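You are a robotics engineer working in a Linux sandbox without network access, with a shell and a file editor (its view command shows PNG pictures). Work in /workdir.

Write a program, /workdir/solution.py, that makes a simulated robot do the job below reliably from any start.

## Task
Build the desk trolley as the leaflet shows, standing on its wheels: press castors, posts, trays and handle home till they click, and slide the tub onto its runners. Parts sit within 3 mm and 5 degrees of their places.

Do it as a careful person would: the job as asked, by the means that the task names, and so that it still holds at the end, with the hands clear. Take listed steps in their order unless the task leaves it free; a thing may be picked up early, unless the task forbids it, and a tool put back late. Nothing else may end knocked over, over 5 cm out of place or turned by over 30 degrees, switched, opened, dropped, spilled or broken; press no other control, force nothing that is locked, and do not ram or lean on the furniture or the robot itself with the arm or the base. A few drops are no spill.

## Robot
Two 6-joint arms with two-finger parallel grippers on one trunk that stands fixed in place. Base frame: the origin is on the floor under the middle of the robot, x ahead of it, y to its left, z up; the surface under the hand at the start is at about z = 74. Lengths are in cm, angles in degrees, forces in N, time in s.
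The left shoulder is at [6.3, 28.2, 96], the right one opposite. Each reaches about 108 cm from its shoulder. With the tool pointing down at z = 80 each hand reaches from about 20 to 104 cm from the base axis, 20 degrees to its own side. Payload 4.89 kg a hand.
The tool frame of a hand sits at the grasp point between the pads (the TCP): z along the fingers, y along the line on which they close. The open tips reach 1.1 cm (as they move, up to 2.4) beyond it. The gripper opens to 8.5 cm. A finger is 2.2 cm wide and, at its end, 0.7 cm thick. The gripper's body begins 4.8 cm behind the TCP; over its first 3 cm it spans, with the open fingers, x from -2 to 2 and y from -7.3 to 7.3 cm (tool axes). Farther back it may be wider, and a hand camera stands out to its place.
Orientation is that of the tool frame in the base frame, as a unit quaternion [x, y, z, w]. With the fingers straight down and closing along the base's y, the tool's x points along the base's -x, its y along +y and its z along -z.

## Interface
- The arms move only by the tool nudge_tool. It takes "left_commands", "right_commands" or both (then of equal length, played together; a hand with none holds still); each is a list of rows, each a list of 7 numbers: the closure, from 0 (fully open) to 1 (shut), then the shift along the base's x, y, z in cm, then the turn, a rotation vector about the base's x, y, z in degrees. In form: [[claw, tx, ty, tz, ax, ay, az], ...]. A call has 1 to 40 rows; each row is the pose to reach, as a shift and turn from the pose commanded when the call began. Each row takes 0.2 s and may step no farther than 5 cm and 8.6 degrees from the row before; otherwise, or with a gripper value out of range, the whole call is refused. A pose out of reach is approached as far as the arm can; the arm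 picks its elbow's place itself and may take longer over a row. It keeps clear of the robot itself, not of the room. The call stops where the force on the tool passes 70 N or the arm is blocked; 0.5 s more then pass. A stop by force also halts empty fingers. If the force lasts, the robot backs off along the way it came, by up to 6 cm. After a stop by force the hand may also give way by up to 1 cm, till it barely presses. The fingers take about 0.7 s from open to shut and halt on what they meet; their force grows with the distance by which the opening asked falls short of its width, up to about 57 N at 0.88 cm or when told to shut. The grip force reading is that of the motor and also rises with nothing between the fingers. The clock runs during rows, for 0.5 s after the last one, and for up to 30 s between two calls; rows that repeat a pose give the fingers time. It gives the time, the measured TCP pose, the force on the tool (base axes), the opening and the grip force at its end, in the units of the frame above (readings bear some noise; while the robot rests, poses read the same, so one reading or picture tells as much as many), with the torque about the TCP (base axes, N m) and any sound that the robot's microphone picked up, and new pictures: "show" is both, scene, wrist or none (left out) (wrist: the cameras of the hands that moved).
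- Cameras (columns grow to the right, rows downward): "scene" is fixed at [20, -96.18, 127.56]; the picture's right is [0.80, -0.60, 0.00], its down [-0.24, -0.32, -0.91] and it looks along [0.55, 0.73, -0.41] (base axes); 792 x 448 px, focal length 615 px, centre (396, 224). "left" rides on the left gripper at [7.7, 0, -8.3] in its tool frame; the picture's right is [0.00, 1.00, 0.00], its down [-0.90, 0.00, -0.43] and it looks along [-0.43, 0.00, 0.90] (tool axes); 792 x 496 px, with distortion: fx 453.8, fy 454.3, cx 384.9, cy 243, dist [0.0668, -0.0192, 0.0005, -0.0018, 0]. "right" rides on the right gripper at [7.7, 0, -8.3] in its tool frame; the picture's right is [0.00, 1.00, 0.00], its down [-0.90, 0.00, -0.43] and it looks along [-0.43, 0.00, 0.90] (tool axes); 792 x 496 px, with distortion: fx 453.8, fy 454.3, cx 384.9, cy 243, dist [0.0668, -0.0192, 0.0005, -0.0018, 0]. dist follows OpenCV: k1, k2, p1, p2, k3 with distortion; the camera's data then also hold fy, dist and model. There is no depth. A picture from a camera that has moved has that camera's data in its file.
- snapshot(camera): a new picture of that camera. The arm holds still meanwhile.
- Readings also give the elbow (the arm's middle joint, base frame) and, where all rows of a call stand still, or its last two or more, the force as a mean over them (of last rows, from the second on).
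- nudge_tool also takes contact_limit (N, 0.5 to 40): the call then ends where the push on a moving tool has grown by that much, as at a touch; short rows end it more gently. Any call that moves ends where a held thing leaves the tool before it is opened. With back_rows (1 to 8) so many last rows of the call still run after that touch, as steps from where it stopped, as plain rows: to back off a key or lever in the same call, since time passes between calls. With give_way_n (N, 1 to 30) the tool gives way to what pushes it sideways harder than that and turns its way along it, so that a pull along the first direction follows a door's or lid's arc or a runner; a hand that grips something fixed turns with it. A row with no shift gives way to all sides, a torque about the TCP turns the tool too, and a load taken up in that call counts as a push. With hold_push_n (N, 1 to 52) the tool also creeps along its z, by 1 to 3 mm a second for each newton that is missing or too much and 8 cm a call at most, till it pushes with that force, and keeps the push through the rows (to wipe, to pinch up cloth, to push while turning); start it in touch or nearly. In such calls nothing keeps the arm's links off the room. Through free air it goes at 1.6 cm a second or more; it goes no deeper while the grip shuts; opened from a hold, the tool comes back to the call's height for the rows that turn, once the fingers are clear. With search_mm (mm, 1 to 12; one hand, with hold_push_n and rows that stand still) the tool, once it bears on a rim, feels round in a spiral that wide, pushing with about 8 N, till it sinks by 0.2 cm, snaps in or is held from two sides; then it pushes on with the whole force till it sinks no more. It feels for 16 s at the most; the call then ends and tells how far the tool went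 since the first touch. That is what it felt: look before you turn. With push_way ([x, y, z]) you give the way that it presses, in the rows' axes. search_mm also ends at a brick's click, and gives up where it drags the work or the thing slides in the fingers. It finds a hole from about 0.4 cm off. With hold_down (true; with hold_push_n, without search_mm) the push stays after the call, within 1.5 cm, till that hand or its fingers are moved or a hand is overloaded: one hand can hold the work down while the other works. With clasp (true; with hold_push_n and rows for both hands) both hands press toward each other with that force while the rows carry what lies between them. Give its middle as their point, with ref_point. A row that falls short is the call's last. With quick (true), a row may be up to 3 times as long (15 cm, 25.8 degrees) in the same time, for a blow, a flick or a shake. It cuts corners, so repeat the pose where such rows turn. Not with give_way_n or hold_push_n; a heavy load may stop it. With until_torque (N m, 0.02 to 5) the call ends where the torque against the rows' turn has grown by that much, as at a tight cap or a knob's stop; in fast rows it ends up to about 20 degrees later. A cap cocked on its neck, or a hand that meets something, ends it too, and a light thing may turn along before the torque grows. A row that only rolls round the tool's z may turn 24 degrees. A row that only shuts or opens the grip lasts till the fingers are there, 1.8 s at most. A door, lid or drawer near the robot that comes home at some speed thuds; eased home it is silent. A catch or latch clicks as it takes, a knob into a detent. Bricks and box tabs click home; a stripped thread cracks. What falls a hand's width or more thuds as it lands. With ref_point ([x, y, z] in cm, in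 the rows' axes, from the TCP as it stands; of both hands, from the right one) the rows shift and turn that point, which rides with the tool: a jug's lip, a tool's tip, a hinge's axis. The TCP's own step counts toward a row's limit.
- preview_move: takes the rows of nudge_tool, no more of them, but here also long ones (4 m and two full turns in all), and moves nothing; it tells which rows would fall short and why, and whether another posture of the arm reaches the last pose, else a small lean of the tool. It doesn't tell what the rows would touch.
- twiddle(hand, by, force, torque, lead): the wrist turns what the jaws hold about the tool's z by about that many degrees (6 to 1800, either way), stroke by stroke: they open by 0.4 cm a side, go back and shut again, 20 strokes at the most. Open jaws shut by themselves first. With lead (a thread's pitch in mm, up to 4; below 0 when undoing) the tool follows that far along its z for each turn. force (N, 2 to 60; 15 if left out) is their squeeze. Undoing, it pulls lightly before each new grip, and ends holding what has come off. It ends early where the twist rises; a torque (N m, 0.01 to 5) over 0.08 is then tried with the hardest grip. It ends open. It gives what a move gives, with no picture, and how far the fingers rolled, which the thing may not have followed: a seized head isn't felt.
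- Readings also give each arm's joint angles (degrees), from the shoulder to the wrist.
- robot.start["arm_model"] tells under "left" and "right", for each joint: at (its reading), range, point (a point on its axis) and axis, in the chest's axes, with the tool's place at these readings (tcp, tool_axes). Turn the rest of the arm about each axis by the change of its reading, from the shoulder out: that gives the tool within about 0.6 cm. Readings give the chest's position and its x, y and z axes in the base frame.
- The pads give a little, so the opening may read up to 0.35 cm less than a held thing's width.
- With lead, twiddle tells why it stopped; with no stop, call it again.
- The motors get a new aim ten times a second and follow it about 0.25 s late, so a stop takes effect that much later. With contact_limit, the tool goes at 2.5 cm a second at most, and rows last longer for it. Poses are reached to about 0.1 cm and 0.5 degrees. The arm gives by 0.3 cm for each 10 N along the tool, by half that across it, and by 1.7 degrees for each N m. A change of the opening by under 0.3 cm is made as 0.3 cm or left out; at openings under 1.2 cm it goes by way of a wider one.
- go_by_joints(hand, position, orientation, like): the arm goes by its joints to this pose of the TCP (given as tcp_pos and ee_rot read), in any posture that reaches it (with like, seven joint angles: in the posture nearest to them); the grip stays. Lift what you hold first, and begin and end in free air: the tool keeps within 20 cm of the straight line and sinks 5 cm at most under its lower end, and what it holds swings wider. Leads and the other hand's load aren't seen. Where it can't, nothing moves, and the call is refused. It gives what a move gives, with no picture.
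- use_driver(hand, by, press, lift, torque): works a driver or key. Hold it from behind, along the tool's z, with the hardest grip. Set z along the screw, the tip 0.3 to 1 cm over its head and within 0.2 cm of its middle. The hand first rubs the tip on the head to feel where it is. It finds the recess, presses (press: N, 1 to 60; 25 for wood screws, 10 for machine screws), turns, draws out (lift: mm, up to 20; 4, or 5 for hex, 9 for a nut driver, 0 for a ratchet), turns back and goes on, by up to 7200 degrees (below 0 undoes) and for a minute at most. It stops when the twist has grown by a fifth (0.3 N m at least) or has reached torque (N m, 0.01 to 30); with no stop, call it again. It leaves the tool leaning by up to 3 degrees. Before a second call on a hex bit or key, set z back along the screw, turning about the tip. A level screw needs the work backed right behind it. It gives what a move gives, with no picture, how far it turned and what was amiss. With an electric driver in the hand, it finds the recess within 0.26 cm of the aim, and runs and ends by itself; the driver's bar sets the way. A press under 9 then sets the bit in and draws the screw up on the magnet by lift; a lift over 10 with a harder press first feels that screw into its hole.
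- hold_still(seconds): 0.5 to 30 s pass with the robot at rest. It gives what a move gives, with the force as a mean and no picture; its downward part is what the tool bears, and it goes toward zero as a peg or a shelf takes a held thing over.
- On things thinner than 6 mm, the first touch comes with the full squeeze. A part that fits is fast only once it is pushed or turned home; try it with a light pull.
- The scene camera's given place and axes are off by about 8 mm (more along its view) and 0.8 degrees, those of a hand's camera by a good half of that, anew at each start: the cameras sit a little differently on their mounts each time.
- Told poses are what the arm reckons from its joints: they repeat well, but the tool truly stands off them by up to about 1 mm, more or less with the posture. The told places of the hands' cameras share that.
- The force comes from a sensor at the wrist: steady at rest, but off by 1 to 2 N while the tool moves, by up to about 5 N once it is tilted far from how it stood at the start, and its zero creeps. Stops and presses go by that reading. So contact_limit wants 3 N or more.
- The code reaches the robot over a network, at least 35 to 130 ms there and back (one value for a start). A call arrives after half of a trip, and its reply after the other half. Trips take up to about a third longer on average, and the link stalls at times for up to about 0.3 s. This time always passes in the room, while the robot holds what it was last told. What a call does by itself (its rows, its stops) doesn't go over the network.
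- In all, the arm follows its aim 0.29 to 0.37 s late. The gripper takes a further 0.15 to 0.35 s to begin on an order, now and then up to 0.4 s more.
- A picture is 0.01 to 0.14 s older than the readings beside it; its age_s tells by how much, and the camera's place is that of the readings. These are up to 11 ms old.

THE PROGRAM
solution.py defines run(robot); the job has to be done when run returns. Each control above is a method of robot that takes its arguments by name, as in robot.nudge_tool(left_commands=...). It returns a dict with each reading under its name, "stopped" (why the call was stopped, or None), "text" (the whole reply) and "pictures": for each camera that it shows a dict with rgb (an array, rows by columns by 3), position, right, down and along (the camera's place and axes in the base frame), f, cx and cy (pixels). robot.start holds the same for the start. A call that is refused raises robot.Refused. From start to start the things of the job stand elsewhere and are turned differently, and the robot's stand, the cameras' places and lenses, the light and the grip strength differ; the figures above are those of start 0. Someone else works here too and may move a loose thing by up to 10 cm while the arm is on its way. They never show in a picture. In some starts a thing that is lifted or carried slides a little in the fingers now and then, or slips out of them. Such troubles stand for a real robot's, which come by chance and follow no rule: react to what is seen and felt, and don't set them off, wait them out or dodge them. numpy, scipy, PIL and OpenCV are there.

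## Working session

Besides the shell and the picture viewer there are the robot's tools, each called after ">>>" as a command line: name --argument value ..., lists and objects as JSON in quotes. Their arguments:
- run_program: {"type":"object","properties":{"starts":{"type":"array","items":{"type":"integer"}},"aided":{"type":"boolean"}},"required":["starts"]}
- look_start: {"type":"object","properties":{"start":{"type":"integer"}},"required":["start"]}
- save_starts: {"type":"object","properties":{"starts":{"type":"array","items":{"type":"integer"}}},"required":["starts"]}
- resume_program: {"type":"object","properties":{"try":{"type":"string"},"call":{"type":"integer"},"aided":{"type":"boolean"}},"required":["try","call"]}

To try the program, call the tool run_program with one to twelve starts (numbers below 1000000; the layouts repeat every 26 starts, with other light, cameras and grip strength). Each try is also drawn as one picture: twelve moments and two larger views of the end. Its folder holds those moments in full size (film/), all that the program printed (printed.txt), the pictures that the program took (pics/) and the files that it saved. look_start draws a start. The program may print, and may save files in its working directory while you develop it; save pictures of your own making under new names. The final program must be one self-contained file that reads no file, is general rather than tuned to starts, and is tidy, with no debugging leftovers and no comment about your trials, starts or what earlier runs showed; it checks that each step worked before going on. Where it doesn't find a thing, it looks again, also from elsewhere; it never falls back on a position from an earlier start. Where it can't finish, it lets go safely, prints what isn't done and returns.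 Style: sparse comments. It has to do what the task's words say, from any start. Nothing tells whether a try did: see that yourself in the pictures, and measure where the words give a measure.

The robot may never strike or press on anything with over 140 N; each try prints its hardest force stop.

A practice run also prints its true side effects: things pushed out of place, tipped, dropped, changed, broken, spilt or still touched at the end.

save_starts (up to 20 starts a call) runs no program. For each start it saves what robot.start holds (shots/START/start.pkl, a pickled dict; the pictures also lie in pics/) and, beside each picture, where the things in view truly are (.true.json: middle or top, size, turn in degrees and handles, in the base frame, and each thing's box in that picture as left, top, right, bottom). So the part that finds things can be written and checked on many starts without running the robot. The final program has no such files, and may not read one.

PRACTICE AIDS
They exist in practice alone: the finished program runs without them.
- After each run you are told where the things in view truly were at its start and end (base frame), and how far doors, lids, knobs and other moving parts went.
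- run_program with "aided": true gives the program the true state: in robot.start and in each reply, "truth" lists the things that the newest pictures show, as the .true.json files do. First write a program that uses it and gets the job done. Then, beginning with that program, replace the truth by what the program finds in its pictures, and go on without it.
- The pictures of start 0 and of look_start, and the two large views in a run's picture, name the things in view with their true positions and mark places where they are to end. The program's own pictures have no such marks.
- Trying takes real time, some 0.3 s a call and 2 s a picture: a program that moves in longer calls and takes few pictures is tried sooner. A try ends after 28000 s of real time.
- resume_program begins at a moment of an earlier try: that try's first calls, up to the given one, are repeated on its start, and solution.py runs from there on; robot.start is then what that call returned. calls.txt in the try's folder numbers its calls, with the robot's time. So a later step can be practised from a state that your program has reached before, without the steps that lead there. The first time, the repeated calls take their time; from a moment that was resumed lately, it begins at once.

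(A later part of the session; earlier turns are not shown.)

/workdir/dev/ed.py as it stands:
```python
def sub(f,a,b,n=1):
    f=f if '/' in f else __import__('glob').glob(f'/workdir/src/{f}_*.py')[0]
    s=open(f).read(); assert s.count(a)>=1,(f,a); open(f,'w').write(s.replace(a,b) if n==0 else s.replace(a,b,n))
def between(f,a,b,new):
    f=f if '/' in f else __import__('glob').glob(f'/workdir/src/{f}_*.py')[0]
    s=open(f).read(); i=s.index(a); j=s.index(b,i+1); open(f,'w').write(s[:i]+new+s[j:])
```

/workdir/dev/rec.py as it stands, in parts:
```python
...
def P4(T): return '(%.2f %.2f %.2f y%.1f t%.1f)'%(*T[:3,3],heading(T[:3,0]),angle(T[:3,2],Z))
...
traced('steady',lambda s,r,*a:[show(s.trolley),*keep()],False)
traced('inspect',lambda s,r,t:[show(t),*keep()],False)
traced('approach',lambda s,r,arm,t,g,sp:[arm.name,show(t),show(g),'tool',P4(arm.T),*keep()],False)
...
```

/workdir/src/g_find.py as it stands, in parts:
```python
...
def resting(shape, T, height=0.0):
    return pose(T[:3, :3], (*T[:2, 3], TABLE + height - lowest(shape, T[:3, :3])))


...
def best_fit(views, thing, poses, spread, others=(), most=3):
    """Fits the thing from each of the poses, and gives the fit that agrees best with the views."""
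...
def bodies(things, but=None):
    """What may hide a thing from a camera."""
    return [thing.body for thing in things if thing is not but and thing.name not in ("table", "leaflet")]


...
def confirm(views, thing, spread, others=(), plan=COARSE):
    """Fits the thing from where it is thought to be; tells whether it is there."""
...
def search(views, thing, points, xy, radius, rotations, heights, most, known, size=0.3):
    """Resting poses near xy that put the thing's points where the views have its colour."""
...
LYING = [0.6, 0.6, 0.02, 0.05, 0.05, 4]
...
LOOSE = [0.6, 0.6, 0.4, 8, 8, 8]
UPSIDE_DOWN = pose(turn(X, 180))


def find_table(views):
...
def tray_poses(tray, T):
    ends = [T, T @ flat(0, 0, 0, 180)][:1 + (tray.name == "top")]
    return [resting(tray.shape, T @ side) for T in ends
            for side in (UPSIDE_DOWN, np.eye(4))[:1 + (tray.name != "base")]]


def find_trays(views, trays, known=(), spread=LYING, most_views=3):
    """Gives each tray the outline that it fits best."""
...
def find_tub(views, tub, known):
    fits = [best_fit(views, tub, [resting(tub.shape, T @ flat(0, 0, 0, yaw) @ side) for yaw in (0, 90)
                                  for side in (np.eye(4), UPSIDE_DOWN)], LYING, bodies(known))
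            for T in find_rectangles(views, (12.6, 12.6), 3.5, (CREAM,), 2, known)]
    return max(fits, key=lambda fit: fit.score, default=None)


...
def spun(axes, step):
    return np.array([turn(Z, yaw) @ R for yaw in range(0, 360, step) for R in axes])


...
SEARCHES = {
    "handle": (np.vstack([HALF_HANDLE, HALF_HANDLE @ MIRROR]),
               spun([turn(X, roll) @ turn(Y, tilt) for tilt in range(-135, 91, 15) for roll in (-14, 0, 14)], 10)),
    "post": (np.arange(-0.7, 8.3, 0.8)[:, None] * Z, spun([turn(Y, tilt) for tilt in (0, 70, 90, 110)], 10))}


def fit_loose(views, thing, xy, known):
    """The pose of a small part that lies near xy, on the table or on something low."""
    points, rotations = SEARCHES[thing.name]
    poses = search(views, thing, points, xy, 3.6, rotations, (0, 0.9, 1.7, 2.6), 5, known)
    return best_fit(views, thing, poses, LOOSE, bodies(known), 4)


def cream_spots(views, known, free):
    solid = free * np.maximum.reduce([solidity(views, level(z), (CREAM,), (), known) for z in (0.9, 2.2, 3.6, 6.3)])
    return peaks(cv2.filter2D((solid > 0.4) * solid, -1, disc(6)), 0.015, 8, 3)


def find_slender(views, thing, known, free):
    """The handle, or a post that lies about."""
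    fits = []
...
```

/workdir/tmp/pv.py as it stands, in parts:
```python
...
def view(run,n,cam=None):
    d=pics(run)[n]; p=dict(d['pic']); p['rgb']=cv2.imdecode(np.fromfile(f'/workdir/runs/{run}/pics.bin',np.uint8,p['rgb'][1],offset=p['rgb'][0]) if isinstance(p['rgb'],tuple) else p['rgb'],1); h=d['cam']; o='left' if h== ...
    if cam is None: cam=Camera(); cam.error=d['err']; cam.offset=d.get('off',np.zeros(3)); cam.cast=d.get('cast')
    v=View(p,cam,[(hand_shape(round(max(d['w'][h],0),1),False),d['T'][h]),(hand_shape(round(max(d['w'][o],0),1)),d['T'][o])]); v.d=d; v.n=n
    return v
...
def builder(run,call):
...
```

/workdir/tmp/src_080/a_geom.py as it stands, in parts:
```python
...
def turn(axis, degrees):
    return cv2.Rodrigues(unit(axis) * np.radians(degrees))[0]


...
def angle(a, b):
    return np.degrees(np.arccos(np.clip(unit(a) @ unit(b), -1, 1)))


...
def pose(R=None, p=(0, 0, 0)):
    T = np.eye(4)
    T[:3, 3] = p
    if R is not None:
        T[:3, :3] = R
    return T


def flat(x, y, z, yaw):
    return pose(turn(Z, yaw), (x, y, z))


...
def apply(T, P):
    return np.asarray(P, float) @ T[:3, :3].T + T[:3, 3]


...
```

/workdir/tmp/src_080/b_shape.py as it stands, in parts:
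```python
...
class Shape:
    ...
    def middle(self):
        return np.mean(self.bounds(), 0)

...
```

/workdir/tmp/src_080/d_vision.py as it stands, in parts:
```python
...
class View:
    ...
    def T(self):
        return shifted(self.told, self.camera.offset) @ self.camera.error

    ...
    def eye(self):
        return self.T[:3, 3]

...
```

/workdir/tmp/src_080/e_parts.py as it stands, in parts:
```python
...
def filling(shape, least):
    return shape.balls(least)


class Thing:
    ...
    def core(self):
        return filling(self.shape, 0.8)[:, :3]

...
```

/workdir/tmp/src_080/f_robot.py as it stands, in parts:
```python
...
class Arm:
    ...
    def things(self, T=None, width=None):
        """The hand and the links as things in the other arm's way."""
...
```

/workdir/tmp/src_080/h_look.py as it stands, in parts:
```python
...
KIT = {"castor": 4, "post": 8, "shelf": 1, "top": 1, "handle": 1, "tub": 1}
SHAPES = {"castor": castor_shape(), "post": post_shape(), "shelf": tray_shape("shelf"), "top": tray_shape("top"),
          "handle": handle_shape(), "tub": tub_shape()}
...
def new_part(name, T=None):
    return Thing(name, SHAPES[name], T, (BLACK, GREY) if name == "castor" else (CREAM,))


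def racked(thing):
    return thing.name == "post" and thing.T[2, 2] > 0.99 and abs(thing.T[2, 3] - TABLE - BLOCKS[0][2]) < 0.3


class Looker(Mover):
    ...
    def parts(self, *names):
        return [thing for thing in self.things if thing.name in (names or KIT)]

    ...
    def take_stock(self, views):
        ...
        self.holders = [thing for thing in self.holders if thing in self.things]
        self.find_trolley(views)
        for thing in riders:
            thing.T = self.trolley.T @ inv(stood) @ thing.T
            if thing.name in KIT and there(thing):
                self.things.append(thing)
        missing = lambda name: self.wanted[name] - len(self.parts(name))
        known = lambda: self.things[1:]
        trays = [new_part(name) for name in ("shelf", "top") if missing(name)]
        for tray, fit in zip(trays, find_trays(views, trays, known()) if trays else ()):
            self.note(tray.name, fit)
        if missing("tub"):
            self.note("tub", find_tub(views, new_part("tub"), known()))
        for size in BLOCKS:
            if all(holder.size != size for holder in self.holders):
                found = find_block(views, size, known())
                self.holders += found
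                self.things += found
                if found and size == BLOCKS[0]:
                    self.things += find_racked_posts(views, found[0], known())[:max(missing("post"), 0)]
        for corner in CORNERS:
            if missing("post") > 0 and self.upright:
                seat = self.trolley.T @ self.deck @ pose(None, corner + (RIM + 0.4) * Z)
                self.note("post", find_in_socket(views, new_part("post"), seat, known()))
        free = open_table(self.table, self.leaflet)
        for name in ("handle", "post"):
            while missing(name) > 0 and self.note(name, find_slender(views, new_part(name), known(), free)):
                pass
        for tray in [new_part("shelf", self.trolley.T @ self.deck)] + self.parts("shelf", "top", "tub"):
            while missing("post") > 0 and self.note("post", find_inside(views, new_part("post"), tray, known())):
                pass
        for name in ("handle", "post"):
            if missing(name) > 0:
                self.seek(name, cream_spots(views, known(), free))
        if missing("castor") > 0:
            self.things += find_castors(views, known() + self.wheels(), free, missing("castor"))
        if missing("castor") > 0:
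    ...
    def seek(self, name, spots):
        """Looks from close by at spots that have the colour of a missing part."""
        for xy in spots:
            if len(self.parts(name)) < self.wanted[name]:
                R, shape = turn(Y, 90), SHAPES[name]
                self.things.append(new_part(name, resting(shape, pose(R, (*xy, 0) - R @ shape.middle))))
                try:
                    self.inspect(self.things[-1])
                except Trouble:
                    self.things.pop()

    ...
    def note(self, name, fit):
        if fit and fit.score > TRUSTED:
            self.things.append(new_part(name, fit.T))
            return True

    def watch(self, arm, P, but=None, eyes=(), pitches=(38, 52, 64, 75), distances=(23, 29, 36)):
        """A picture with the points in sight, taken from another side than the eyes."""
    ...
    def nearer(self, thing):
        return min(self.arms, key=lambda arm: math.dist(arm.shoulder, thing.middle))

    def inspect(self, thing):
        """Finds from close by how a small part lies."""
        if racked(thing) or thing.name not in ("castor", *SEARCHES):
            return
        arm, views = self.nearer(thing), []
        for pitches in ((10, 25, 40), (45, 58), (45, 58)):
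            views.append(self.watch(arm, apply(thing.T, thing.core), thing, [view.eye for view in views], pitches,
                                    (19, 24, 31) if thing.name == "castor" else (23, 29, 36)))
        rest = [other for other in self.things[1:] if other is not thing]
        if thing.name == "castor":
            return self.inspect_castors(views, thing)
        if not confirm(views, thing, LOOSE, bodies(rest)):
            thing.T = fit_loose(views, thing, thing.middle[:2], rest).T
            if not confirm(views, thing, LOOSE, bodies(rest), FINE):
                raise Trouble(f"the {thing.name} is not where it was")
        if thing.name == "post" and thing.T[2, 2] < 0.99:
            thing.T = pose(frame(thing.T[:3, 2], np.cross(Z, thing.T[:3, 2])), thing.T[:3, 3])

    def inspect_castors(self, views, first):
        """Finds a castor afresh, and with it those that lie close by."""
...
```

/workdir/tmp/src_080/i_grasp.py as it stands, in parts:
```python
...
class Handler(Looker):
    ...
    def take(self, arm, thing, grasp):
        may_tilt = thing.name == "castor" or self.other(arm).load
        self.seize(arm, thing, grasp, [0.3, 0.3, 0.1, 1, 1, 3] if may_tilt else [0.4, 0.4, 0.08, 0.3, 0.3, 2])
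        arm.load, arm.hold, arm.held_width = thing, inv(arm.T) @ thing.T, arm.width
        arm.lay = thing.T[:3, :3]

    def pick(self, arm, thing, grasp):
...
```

View /workdir/tmp/a.png

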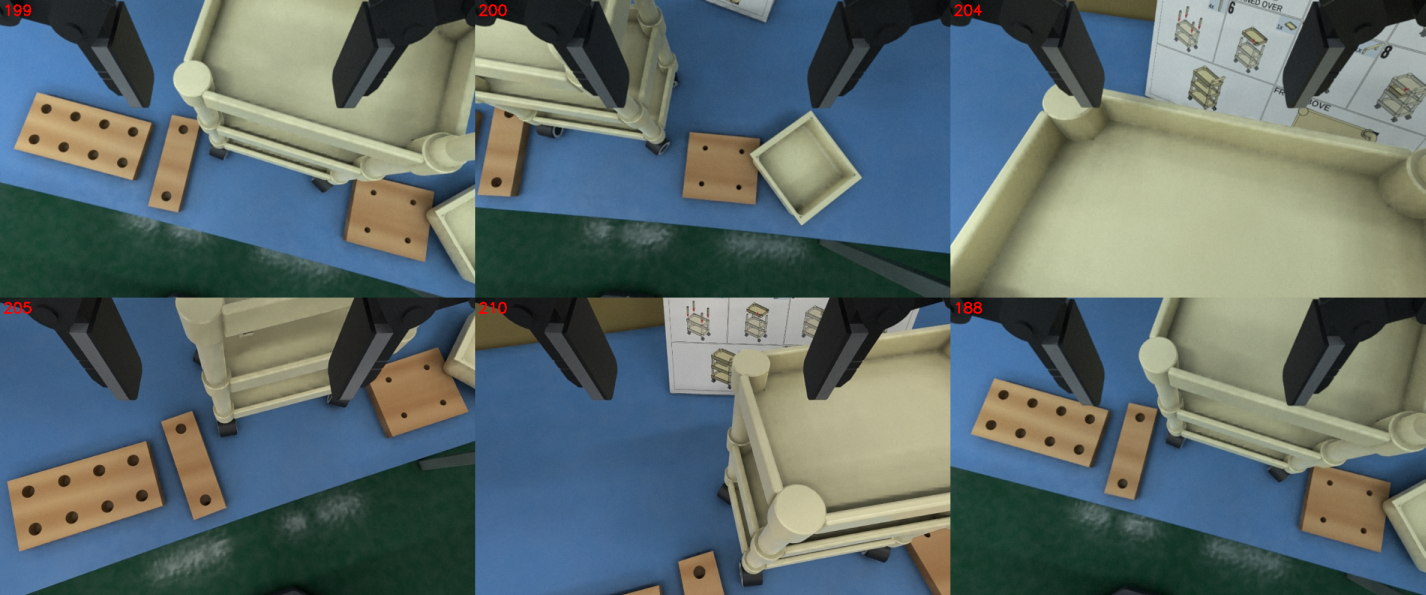

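```bash
cd /workdir/runs && for d in 049* 057* 072* 076* 077* 080*; do f=$d/log.txt; [ -f $f ] || continue; n=$(grep -c 'slipped' $f); if [ $n -gt 0 ]; then echo "$d $(tail -1 $d/printed.txt | cut -c1-40)"; grep -B4 'slipped' $f | grep -E 'held t|travel|slipped' | sed -E 's/^\[[0-9]+ p[0-9]+ [0-9]+s\] +//; s/other.*//; s/pics.*//' | cut -c1-150 | sed 's/^/      /'; fi; done
```

```text
049_start106 Not done: 1 x post, 1 x top, 1 x handle,
      STOP row 5 (right hand): the held th [74.62, 2.02, 102.4] [0.5, -1.1, -1.8]
      travel right (75.37 10.13 87.11 y120.3 t160.0) -> (79.05 -31.94 102.45 y-90.0 t160.1) [0.63 3.  ] 
      !! insert the post slipped out of the fingers 
057_start130 The trolley is built.
      STOP row 5 (right hand): the held th [64.11, 28.3, 96.37] [0.4, 0.7, -1.2]
      travel right (64.12 28.29 87.14 y-104.6 t159.6) -> (84.04 -1.79 92.35 y-104.5 t160.2) [-1.39  3.  ] 
      !! insert the post slipped out of the fingers 
      STOP row 5 (left hand): the held thi [69.53, 33.21, 96.38] [0.1, 2.2, -1.1]
      travel left (69.52 33.18 87.15 y-57.2 t160.2) -> (72.70 -1.97 92.38 y151.1 t160.0) [-1.38  3.  ] 
      !! insert the post slipped out of the fingers 
      STOP row 13 (right hand): the held t [74.18, -46.44, 116.87] [0.4, 0.5, 0.1]
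      travel right (74.20 -46.46 82.91 y89.5 t170.0) -> (57.23 -10.77 100.42 y-91.0 t168.4) [-1.7  3. ] 
      !! hang_tub the tub slipped out of the fingers 
057_start142 The trolley is built.
      STOP row 5 (right hand): the held th [70.76, 21.86, 99.33] [-0.3, 0.5, -1.5]
      travel right (71.93 22.94 87.11 y165.7 t160.4) -> (84.30 -15.44 102.43 y-134.4 t159.9) [-1.32  3.  ] 
      !! insert the post slipped out of the fingers 
057_start150 The trolley is built.
      STOP row 4 (right hand): the held th [90.38, -44.74, 82.54] [0.3, 0.3, -0.6]
      !! fetch the top slipped out of the fingers 
072_start364 The trolley is built.
      STOP row 12 (right hand): the held t [73.17, -21.1, 84.89] [-0.3, 0.2, 1.0]
      travel right (65.55 -18.34 80.99 y-46.7 t176.7) -> (74.77 -21.71 84.76 y-135.0 t155.0) [ 3.   -1.04] 
      !! insert the castor slipped out of the fingers 
072_start365 The trolley is built.
      STOP row 7 (right hand): the held th [75.71, 4.57, 92.76] [-0.5, -0.2, -0.2]
      travel right (74.68 17.09 87.06 y-149.4 t159.8) -> (77.56 -20.80 92.35 y90.7 t160.5) [2.8 3. ] 
      !! insert the post slipped out of the fingers 
076_start375 Not done: 1 x post, 1 x top, 1 x handle,
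      STOP row 8 (right hand): the held th [78.47, 11.96, 92.46] [0.5, -0.6, 0.3]
      travel right (73.96 23.53 87.15 y-104.1 t159.6) -> (89.41 -15.73 92.39 y104.8 t159.9) [2.53 3.  ] 
      !! insert the post slipped out of the fingers 
076_start381 The trolley is built.
      STOP row 4 (right hand): the held th [66.6, -26.55, 81.8] [-0.3, 0.1, 1.2]
      !! fetch the castor slipped out of the fingers 
077_start386 The trolley is built.
      STOP row 4 (left hand): the held thi [91.33, 24.68, 81.5] [0.0, -0.2, -1.9]
      !! fetch the shelf slipped out of the fingers 
077_start389 The trolley is built.
      STOP row 16 (right hand): the held t [87.58, -21.33, 92.44] [-0.5, -0.3, 0.8]
      travel right (79.16 13.39 87.23 y-74.4 t159.8) -> (88.79 -25.86 92.43 y179.4 t160.6) [2.6  0.86] 
      !! insert the post slipped out of the fingers 
      STOP row 4 (right hand): the held th [95.37, -57.75, 82.63] [0.6, -0.2, -0.4]
      !! fetch the top slipped out of the fingers 
077_start390 The trolley is built.
      STOP row 7 (right hand): the held th [83.89, -31.24, 110.27] [0.4, 0.8, -1.2]
      travel right (95.56 -44.40 82.69 y162.0 t170.2) -> (72.89 -11.94 106.22 y-90.5 t169.9) [-4.6  3. ] 
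      !! insert the top slipped out of the fingers 
077_start391 The trolley is built.
      STOP row 5 (left hand): the held thi [72.02, 31.82, 98.92] [-1.0, -0.1, -0.2]
      travel left (72.13 31.78 87.14 y44.6 t160.0) -> (78.19 -2.80 102.49 y-134.9 t160.1) [-1.77  3.  ] 
      !! insert the post slipped out of the fingers 
      STOP row 4 (right hand): the held th [89.98, -45.16, 92.43] [0.1, 0.8, -0.5]
      travel right (91.38 -45.33 82.71 y99.2 t175.1) -> (77.20 -12.11 106.15 y90.3 t174.9) [-1.92  3.  ] 
      !! insert the top slipped out of the fingers 
077_start397 The trolley is built.
      STOP row 10 (right hand): the held t [82.38, -39.84, 107.4] [0.0, 0.2, 0.2]
      travel right (82.40 -39.86 82.59 y-86.0 t175.1) -> (72.43 -6.25 106.11 y-90.1 t175.3) [-5.32  3.  ] 
      !! insert the top slipped out of the fingers 
080_start398 Not done: 1 x post, 1 x top, 1 x handle,
      STOP row 6 (right hand): the held th [72.17, 0.69, 92.24] [-0.6, 0.3, 0.5]
      travel right (69.75 7.37 87.05 y118.5 t160.2) -> (77.48 -13.44 92.35 y-135.4 t160.0) [3. 3.] 
      !! insert the post slipped out of the fingers 
080_start399 Not done: 1 x castor, 8 x post, 1 x shel
      STOP row 23 (right hand): the held t [76.49, -12.53, 84.6] [-0.5, -0.3, 0.3]
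      travel right (65.36 -5.67 80.97 y83.2 t177.7) -> (83.14 -16.73 84.74 y-45.1 t155.0) [3. 3.] 
      !! insert the castor slipped out of the fingers 
080_start403 The trolley is built.
      STOP row 4 (right hand): the held th [72.49, 6.19, 92.41] [0.9, 0.3, -0.1]
      travel right (71.99 9.42 87.14 y-45.8 t159.8) -> (77.84 -25.28 92.41 y75.5 t160.0) [-2.01  3.  ] 
      !! insert the post slipped out of the fingers 
      STOP row 5 (right hand): the held th [87.92, -53.6, 94.6] [-0.8, -1.2, -0.5]
      travel right (87.94 -53.63 82.60 y88.3 t144.9) -> (90.45 -17.42 106.10 y-90.5 t145.0) [-4.44  3.  ] 
      !! insert the top slipped out of the fingers 
      STOP row 5 (right hand): the held th [67.83, -55.63, 93.96] [1.5, -0.4, -0.5]
      travel right (67.93 -55.57 82.86 y-91.1 t169.8) -> (62.59 -18.50 100.38 y-88.5 t168.2) [-2.05  3.  ] 
      !! hang_tub the tub slipped out of the fingers 
080_start406 The trolley is built.
      STOP row 11 (right hand): the held t [90.86, -5.24, 83.24] [-0.3, -0.4, -0.3]
      travel right (96.08 -10.53 80.85 y-41.2 t152.8) -> (87.58 -2.02 84.75 y-135.0 t154.9) [2.52 1.74] 
      !! insert the castor slipped out of the fingers 
      STOP row 5 (left hand): the held thi [76.29, 24.77, 102.32] [-1.0, -1.4, -0.5]
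      travel left (74.45 30.81 87.17 y-28.7 t159.9) -> (84.81 -2.42 102.44 y-165.3 t160.4) [-0.48  3.  ] 
      !! insert the post slipped out of the fingers 
080_start409 Not done: 1 x tub
      STOP row 5 (right hand): the held th [75.51, -21.79, 84.76] [-0.2, -0.7, 0.3]
      travel right (68.18 -22.29 80.97 y67.4 t176.2) -> (87.46 -20.86 84.75 y135.0 t155.0) [2.36 3.  ] 
      !! insert the castor slipped out of the fingers 
      STOP row 9 (right hand): the held th [80.72, -26.01, 84.82] [0.1, -0.6, -0.3]
      travel right (85.08 -29.21 80.88 y104.6 t175.3) -> (74.89 -21.65 84.73 y-135.0 t155.0) [1.02 3.  ] 
      !! insert the castor slipped out of the fingers 
      STOP row 7 (left hand): the held thi [68.78, 12.58, 92.25] [0.2, 0.2, 0.3]
      travel left (67.54 17.06 87.03 y90.1 t160.3) -> (73.32 -3.16 92.36 y-91.0 t160.2) [1.23 3.  ] 
      !! insert the post slipped out of the fingers 
      STOP row 8 (right hand): the held th [64.96, -34.72, 119.38] [-0.4, -0.7, -0.1]
      travel right (71.31 -56.62 82.90 y-167.0 t170.0) -> (58.26 -11.65 100.42 y-92.7 t169.5) [3. 3.] 
      !! hang_tub the tub slipped out of the fingers 
```

```bash
cd /workdir/tmp && cat > k2.py <<'E'
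from pv import *
for n in range(26):
    s=builder(n,None)
    print(n,[(t.name,round(angle(t.T[:3,2],Z))) for t in s.parts('shelf','top','tub')],end='; ')
print(); print([len(filling(SHAPES[k],0.8)) for k in ('shelf','top','tub')])
E
python3 k2.py; cat ../dev/drop2.py ../dev/e44.py
```

```text
0 [('shelf', 0), ('top', 0), ('tub', 0)]; 1 [('shelf', 0), ('top', 0), ('tub', 0)]; 2 [('shelf', 0), ('top', 0), ('tub', 0)]; 3 [('shelf', 0), ('top', 0), ('tub', 0)]; 4 [('shelf', 0), ('top', 0), ('tub', 0)]; 5 [('shelf', 0), ('top', 0), ('tub', 0)]; 6 [('shelf', 0), ('top', 0), ('tub', 0)]; 7 [('shelf', 0), ('top', 0), ('tub', 0)]; 8 [('shelf', 0), ('top', 0), ('tub', 0)]; 9 [('shelf', 0), ('top', 0), ('tub', 0)]; 10 [('shelf', 0), ('top', 0), ('tub', 0)]; 11 [('shelf', 0), ('top', 0), ('tub', 0)]; 12 [('shelf', 0), ('top', 0), ('tub', 0)]; 13 [('shelf', 0), ('top', 0), ('tub', 0)]; 14 [('shelf', 0), ('top', 0), ('tub', 0)]; 15 [('shelf', 0), ('top', 0), ('tub', 0)]; 16 [('shelf', 0), ('top', 0), ('tub', 0)]; 17 [('shelf', 0), ('top', 0), ('tub', 0)]; 18 [('shelf', 0), ('top', 0), ('tub', 0)]; 19 [('shelf', 0), ('top', 0), ('tub', 0)]; 20 [('shelf', 0), ('top', 0), ('tub', 0)]; 21 [('shelf', 0), ('top', 0), ('tub', 0)]; 22 [('shelf', 0), ('top', 0), ('tub', 0)]; 23 [('shelf', 0), ('top', 0), ('tub', 0)]; 24 [('shelf', 0), ('top', 0), ('tub', 0)]; 25 [('shelf', 0), ('top', 0), ('tub', 0)]; 
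[279, 319, 231]
# practice only: lets go of parts while they are carried, to exercise the recovery
DROPS={'post':0.6}; ROLLED=0.5
DROPPED=set(); RNG=[]; FUSE=[None]
_take=Builder.take
def take(self,arm,thing,grasp):
    _take(self,arm,thing,grasp)
    if not RNG: RNG.append(np.random.default_rng(int(abs(arm.T[:3,3].sum())*1000))); RNG.append(RNG[0].random()<ROLLED); log('ROLLED',RNG[1])
    self.rolled|=RNG[1]; FUSE[0]=None
    if STEP[0] not in DROPPED:
        DROPPED.add(STEP[0])
        if RNG[0].random()<DROPS.get(thing.name,0): FUSE[0]=int(RNG[0].integers(2,18))
Builder.take=take
_f2=Builder.follow
def follow(self,arm,poses,**k):
    poses=list(poses)
    if FUSE[0] is not None and arm.load and not k:
        if FUSE[0]<len(poses)-1:
            n=FUSE[0]; FUSE[0]=None; thing=arm.load; w=arm.width
            if n: _f2(self,arm,poses[:n])
            log('DROP',show(thing)); arm.claw=1-(w+1.2)/OPEN
            _f2(self,arm,poses[n:n+3]); self.spread(arm,0); log('   still held?',arm.width)
            return _f2(self,arm,poses[n+3:])
        FUSE[0]-=len(poses)-1
    return _f2(self,arm,poses,**k)
Builder.follow=follow
_m2=Builder.measure
def measure(self,*a,**k): FUSE[0]=None; return _m2(self,*a,**k)
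Builder.measure=measure
TRUTH={}
_look2=Mover.look
def look(self,arm):
    v=_look2(self,arm)
    for t in self.robot.last.get('truth') or []:
        if t.get('centre') is not None: TRUTH[t['name'],tuple(np.round(t['centre']))]=t
    return v
Mover.look=look
_rec=Builder.recover
def recover(self):
    TRUTH.clear()
    try: _rec(self)
    finally:
        ts=[(n.split()[-1],t['centre'],t.get('yaw'),t.get('tilt')) for (n,_),t in TRUTH.items()]
        log('     TRUE posts',sum(t[0]=='post' for t in ts),[t for t in ts if t[0]=='base' or t[0] in DROPS and not (t[0]=='post' and (t[3] or 0)<3 and min(abs(t[1][2]-z) for z in (79.5,85.4,95.5))<0.3)])
Builder.recover=recover
def build(self):
    self.calibrate(); CALLS[0]=248
    arm=self.left; arm.claw=1.0; self.read(self.robot.hold_still(seconds=0.5))
    for a in self.arms: a.aim=a.T
    site=flat(65.6,-1.49,79.08,-90)
    g=min(GRASPS['base'],key=lambda g: sum(apart(shifted(site,3.5*Z)@g.T,arm.T)))
    arm.grasp,arm.load,arm.hold,arm.held_width,arm.lay=g,self.trolley,inv(g.T),arm.width,np.eye(3)
    self.trolley.T=arm.T@arm.hold; log(show(self.trolley))
    route=self.route; n=[0]
    def r(*a):
        n[0]+=1
        return (None,None) if n[0]==1 else route(*a)
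    self.route=r
    self.set_down(arm,self.flip(arm,site)); self.locate_trolley(arm); self.mind_trolley()
Builder.build=build
```

```bash
cd /workdir && PYTHONPATH=dev python3 - <<'E'
from ed import *
sub('g','''    ends = [T, T @ flat(0, 0, 0, 180)][:1 + (tray.name == "top")]
    return [resting(tray.shape, T @ side) for T in ends
            for side in (UPSIDE_DOWN, np.eye(4))[:1 + (tray.name != "base")]]
''','''    """The ways in which a tray or the tub can lie that have the same outline."""
    ways = [UPSIDE_DOWN] if tray.name == "base" else [flat(0, 0, 0, yaw) for yaw in LARGE[tray.name]]
    return [resting(tray.shape, T @ way) for way in ways]
''')
sub('g','''    fits = [best_fit(views, tub, [resting(tub.shape, T @ flat(0, 0, 0, yaw) @ side) for yaw in (0, 90)
                                  for side in (np.eye(4), UPSIDE_DOWN)], LYING, bodies(known))
''','''    fits = [best_fit(views, tub, tray_poses(tub, T), LYING, bodies(known))
''')
sub('g','''UPSIDE_DOWN = pose(turn(X, 180))
''','''UPSIDE_DOWN = pose(turn(X, 180))
LARGE = {"shelf": (0,), "top": (0, 180), "tub": (0, 90)}
''')
sub('g','''    "post": (np.arange(-0.7, 8.3, 0.8)[:, None] * Z, spun([turn(Y, tilt) for tilt in (0, 70, 90, 110)], 10))}


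def fit_loose(views, thing, xy, known):
    """The pose of a small part that lies near xy, on the table or on something low."""
    points, rotations = SEARCHES[thing.name]
    poses = search(views, thing, points, xy, 3.6, rotations, (0, 0.9, 1.7, 2.6), 5, known)
    return best_fit(views, thing, poses, LOOSE, bodies(known), 4)
''','''    "post": (np.arange(-0.7, 8.3, 0.8)[:, None] * Z, spun([turn(Y, tilt) for tilt in (0, 70, 90, 110)], 10))}
PROPPED = spun([np.eye(3)] + [turn(R @ X, tilt) for tilt in (12, 25, 40, 58) for R in spun([np.eye(3)], 45)], 10)


def fit_loose(views, thing, xy, known):
    """The pose of a part that lies near xy, on the table or on something low."""
    points, rotations = SEARCHES.get(thing.name, (thing.core[::3], PROPPED))
    poses = search(views, thing, points, xy, 3.6, rotations, (0, 0.9, 1.7, 2.6), 5, known)
    return best_fit(views, thing, poses, LOOSE, bodies(known), 4)


def fit_fallen(views, thing, known):
    """A tray or the tub that may have come to lie with one side up on something."""
    poses = thing.T, fit_loose(views, thing, thing.middle[:2], known).T
    poses = [T @ flat(0, 0, 0, yaw) for T in poses for yaw in LARGE[thing.name]]
    return best_fit(views, thing, poses, LOOSE, bodies(known), 4)
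''')
sub('h','''        trays = [new_part(name) for name in ("shelf", "top") if missing(name)]
        for tray, fit in zip(trays, find_trays(views, trays, known()) if trays else ()):
            self.note(tray.name, fit)
        if missing("tub"):
            self.note("tub", find_tub(views, new_part("tub"), known()))
''','''        lost = [name for name in LARGE if missing(name)]
        trays = [new_part(name) for name in lost if name != "tub"]
        for tray, fit in zip(trays, find_trays(views, trays, known()) if trays else ()):
            self.note(tray.name, fit)
        if "tub" in lost:
            self.note("tub", find_tub(views, new_part("tub"), known()))
        for thing in self.parts(*LARGE):
            if self.calibrated and thing.name in lost:
                with contextlib.suppress(Trouble):
                    self.examine(thing)
''')
sub('h','''        for name in ("handle", "post"):
            if missing(name) > 0:
                self.seek(name, cream_spots(views, known(), free))
''','''        for name in (*LARGE, "handle", "post"):
            if missing(name) > 0:
                self.seek(name, cream_spots(views, known(), free))
''')
sub('h','''                R, shape = turn(Y, 90), SHAPES[name]
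                self.things.append(new_part(name, resting(shape, pose(R, (*xy, 0) - R @ shape.middle))))
                try:
                    self.inspect(self.things[-1])
''','''                R, shape = turn(Y, 0 if name in LARGE else 90), SHAPES[name]
                self.things.append(new_part(name, resting(shape, pose(R, (*xy, 0) - R @ shape.middle))))
                try:
                    self.examine(self.things[-1])
''')
sub('h','''    def inspect(self, thing):
        """Finds from close by how a small part lies."""
        if racked(thing) or thing.name not in ("castor", *SEARCHES):
            return
        arm, views = self.nearer(thing), []
        for pitches in ((10, 25, 40), (45, 58), (45, 58)):
            views.append(self.watch(arm, apply(thing.T, thing.core), thing, [view.eye for view in views], pitches,
                                    (19, 24, 31) if thing.name == "castor" else (23, 29, 36)))
        rest = [other for other in self.things[1:] if other is not thing]
        if thing.name == "castor":
            return self.inspect_castors(views, thing)
''','''    def inspect(self, thing):
        """A small part gets a closer look before it is taken."""
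        if not racked(thing) and thing.name not in LARGE:
            self.examine(thing)

    def examine(self, thing):
        """Finds from close by how a part lies."""
        arm, views, P = self.nearer(thing), [], apply(thing.T, thing.core[::1 + len(thing.core) // 40])
        distances = (19, 24, 31) if thing.name == "castor" else (36, 42) if thing.name in LARGE else (23, 29, 36)
        for pitches in ((10, 25, 40), (45, 58), (45, 58)):
            views.append(self.watch(arm, P, thing, [view.eye for view in views], pitches, distances))
        rest = [other for other in self.things[1:] if other is not thing]
        if thing.name == "castor":
            return self.inspect_castors(views, thing)
        if thing.name in LARGE:
            thing.T = fit_fallen(views, thing, rest).T
''')
sub('i','''        arm.lay = thing.T[:3, :3]
''','''        arm.lay = np.eye(3) if thing.name in LARGE else thing.T[:3, :3]
''')
E
grep -n '"shelf", "top", "tub"' src/*.py; sed -i "s/^traced('inspect',/traced('examine',/" dev/rec.py
cd tmp; cat > k3.py <<'E'
from pv import *
import time
run='080_start409'
s=builder(run,1010)
views=[view(run,n) for n in range(199,211)]
known=[t for t in s.things[1:] if t.name!='tub']
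f=find_tub(views,new_part('tub'),known); print(P4(f.T),f.score)
tub=new_part('tub',f.T); t=time.time()
f=fit_loose(views,tub,tub.middle[:2],known); print(P4(f.T),f.score,time.time()-t)
f=fit_fallen(views,tub,known); print(P4(f.T),f.score,time.time()-t); tub.T=f.T
print(confirm(views,tub,LOOSE,bodies(known)),P4(tub.T),tub.middle)
print([len(new_part(k).core) for k in KIT])
E
OMP_NUM_THREADS=1 python3 k3.py
```

```text
src/h_look.py:119:        trays, body, fits = self.parts("shelf", "top", "tub"), trolley.core[trolley.core[:, 2] > 0], []
src/h_look.py:177:        for tray in [new_part("shelf", self.trolley.T @ self.deck)] + self.parts("shelf", "top", "tub"):
src/j_job.py:532:        path = self.way_to_edge(self.holders + self.parts("shelf", "top", "tub"))[1]
src/j_job.py:547:                spots = find_rectangles(views, (20.9, 13.9), high + 2.2, (CREAM,), 3, self.parts("shelf", "top", "tub"))
(70.81 -44.87 73.97 y41.1 t0.0) 0.5677384689633956
(70.75 -44.59 74.92 y-139.0 t6.2) 0.9092115418469007 0.6605641841888428
(70.75 -44.59 74.92 y-139.0 t6.2) 0.9090615688734347 1.6325623989105225
True (70.75 -44.59 74.92 y-139.0 t6.2) [ 70.739 -44.785  76.714]
[10, 11, 279, 319, 29, 231]
```

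```bash
cd /workdir && sed -i 's/self.parts("shelf", "top", "tub")/self.parts(*LARGE)/' src/h_look.py src/j_job.py && echo "DROPS={'castor':0.35,'shelf':0.9,'top':0.9,'tub':0.9,'handle':0.9}; ROLLED=0" > /tmp/o.py && dev/b.sh dev/rec.py dev/drop2.py /tmp/o.py && awk 'length>120' src/*.py
```

```text
(no output)
```

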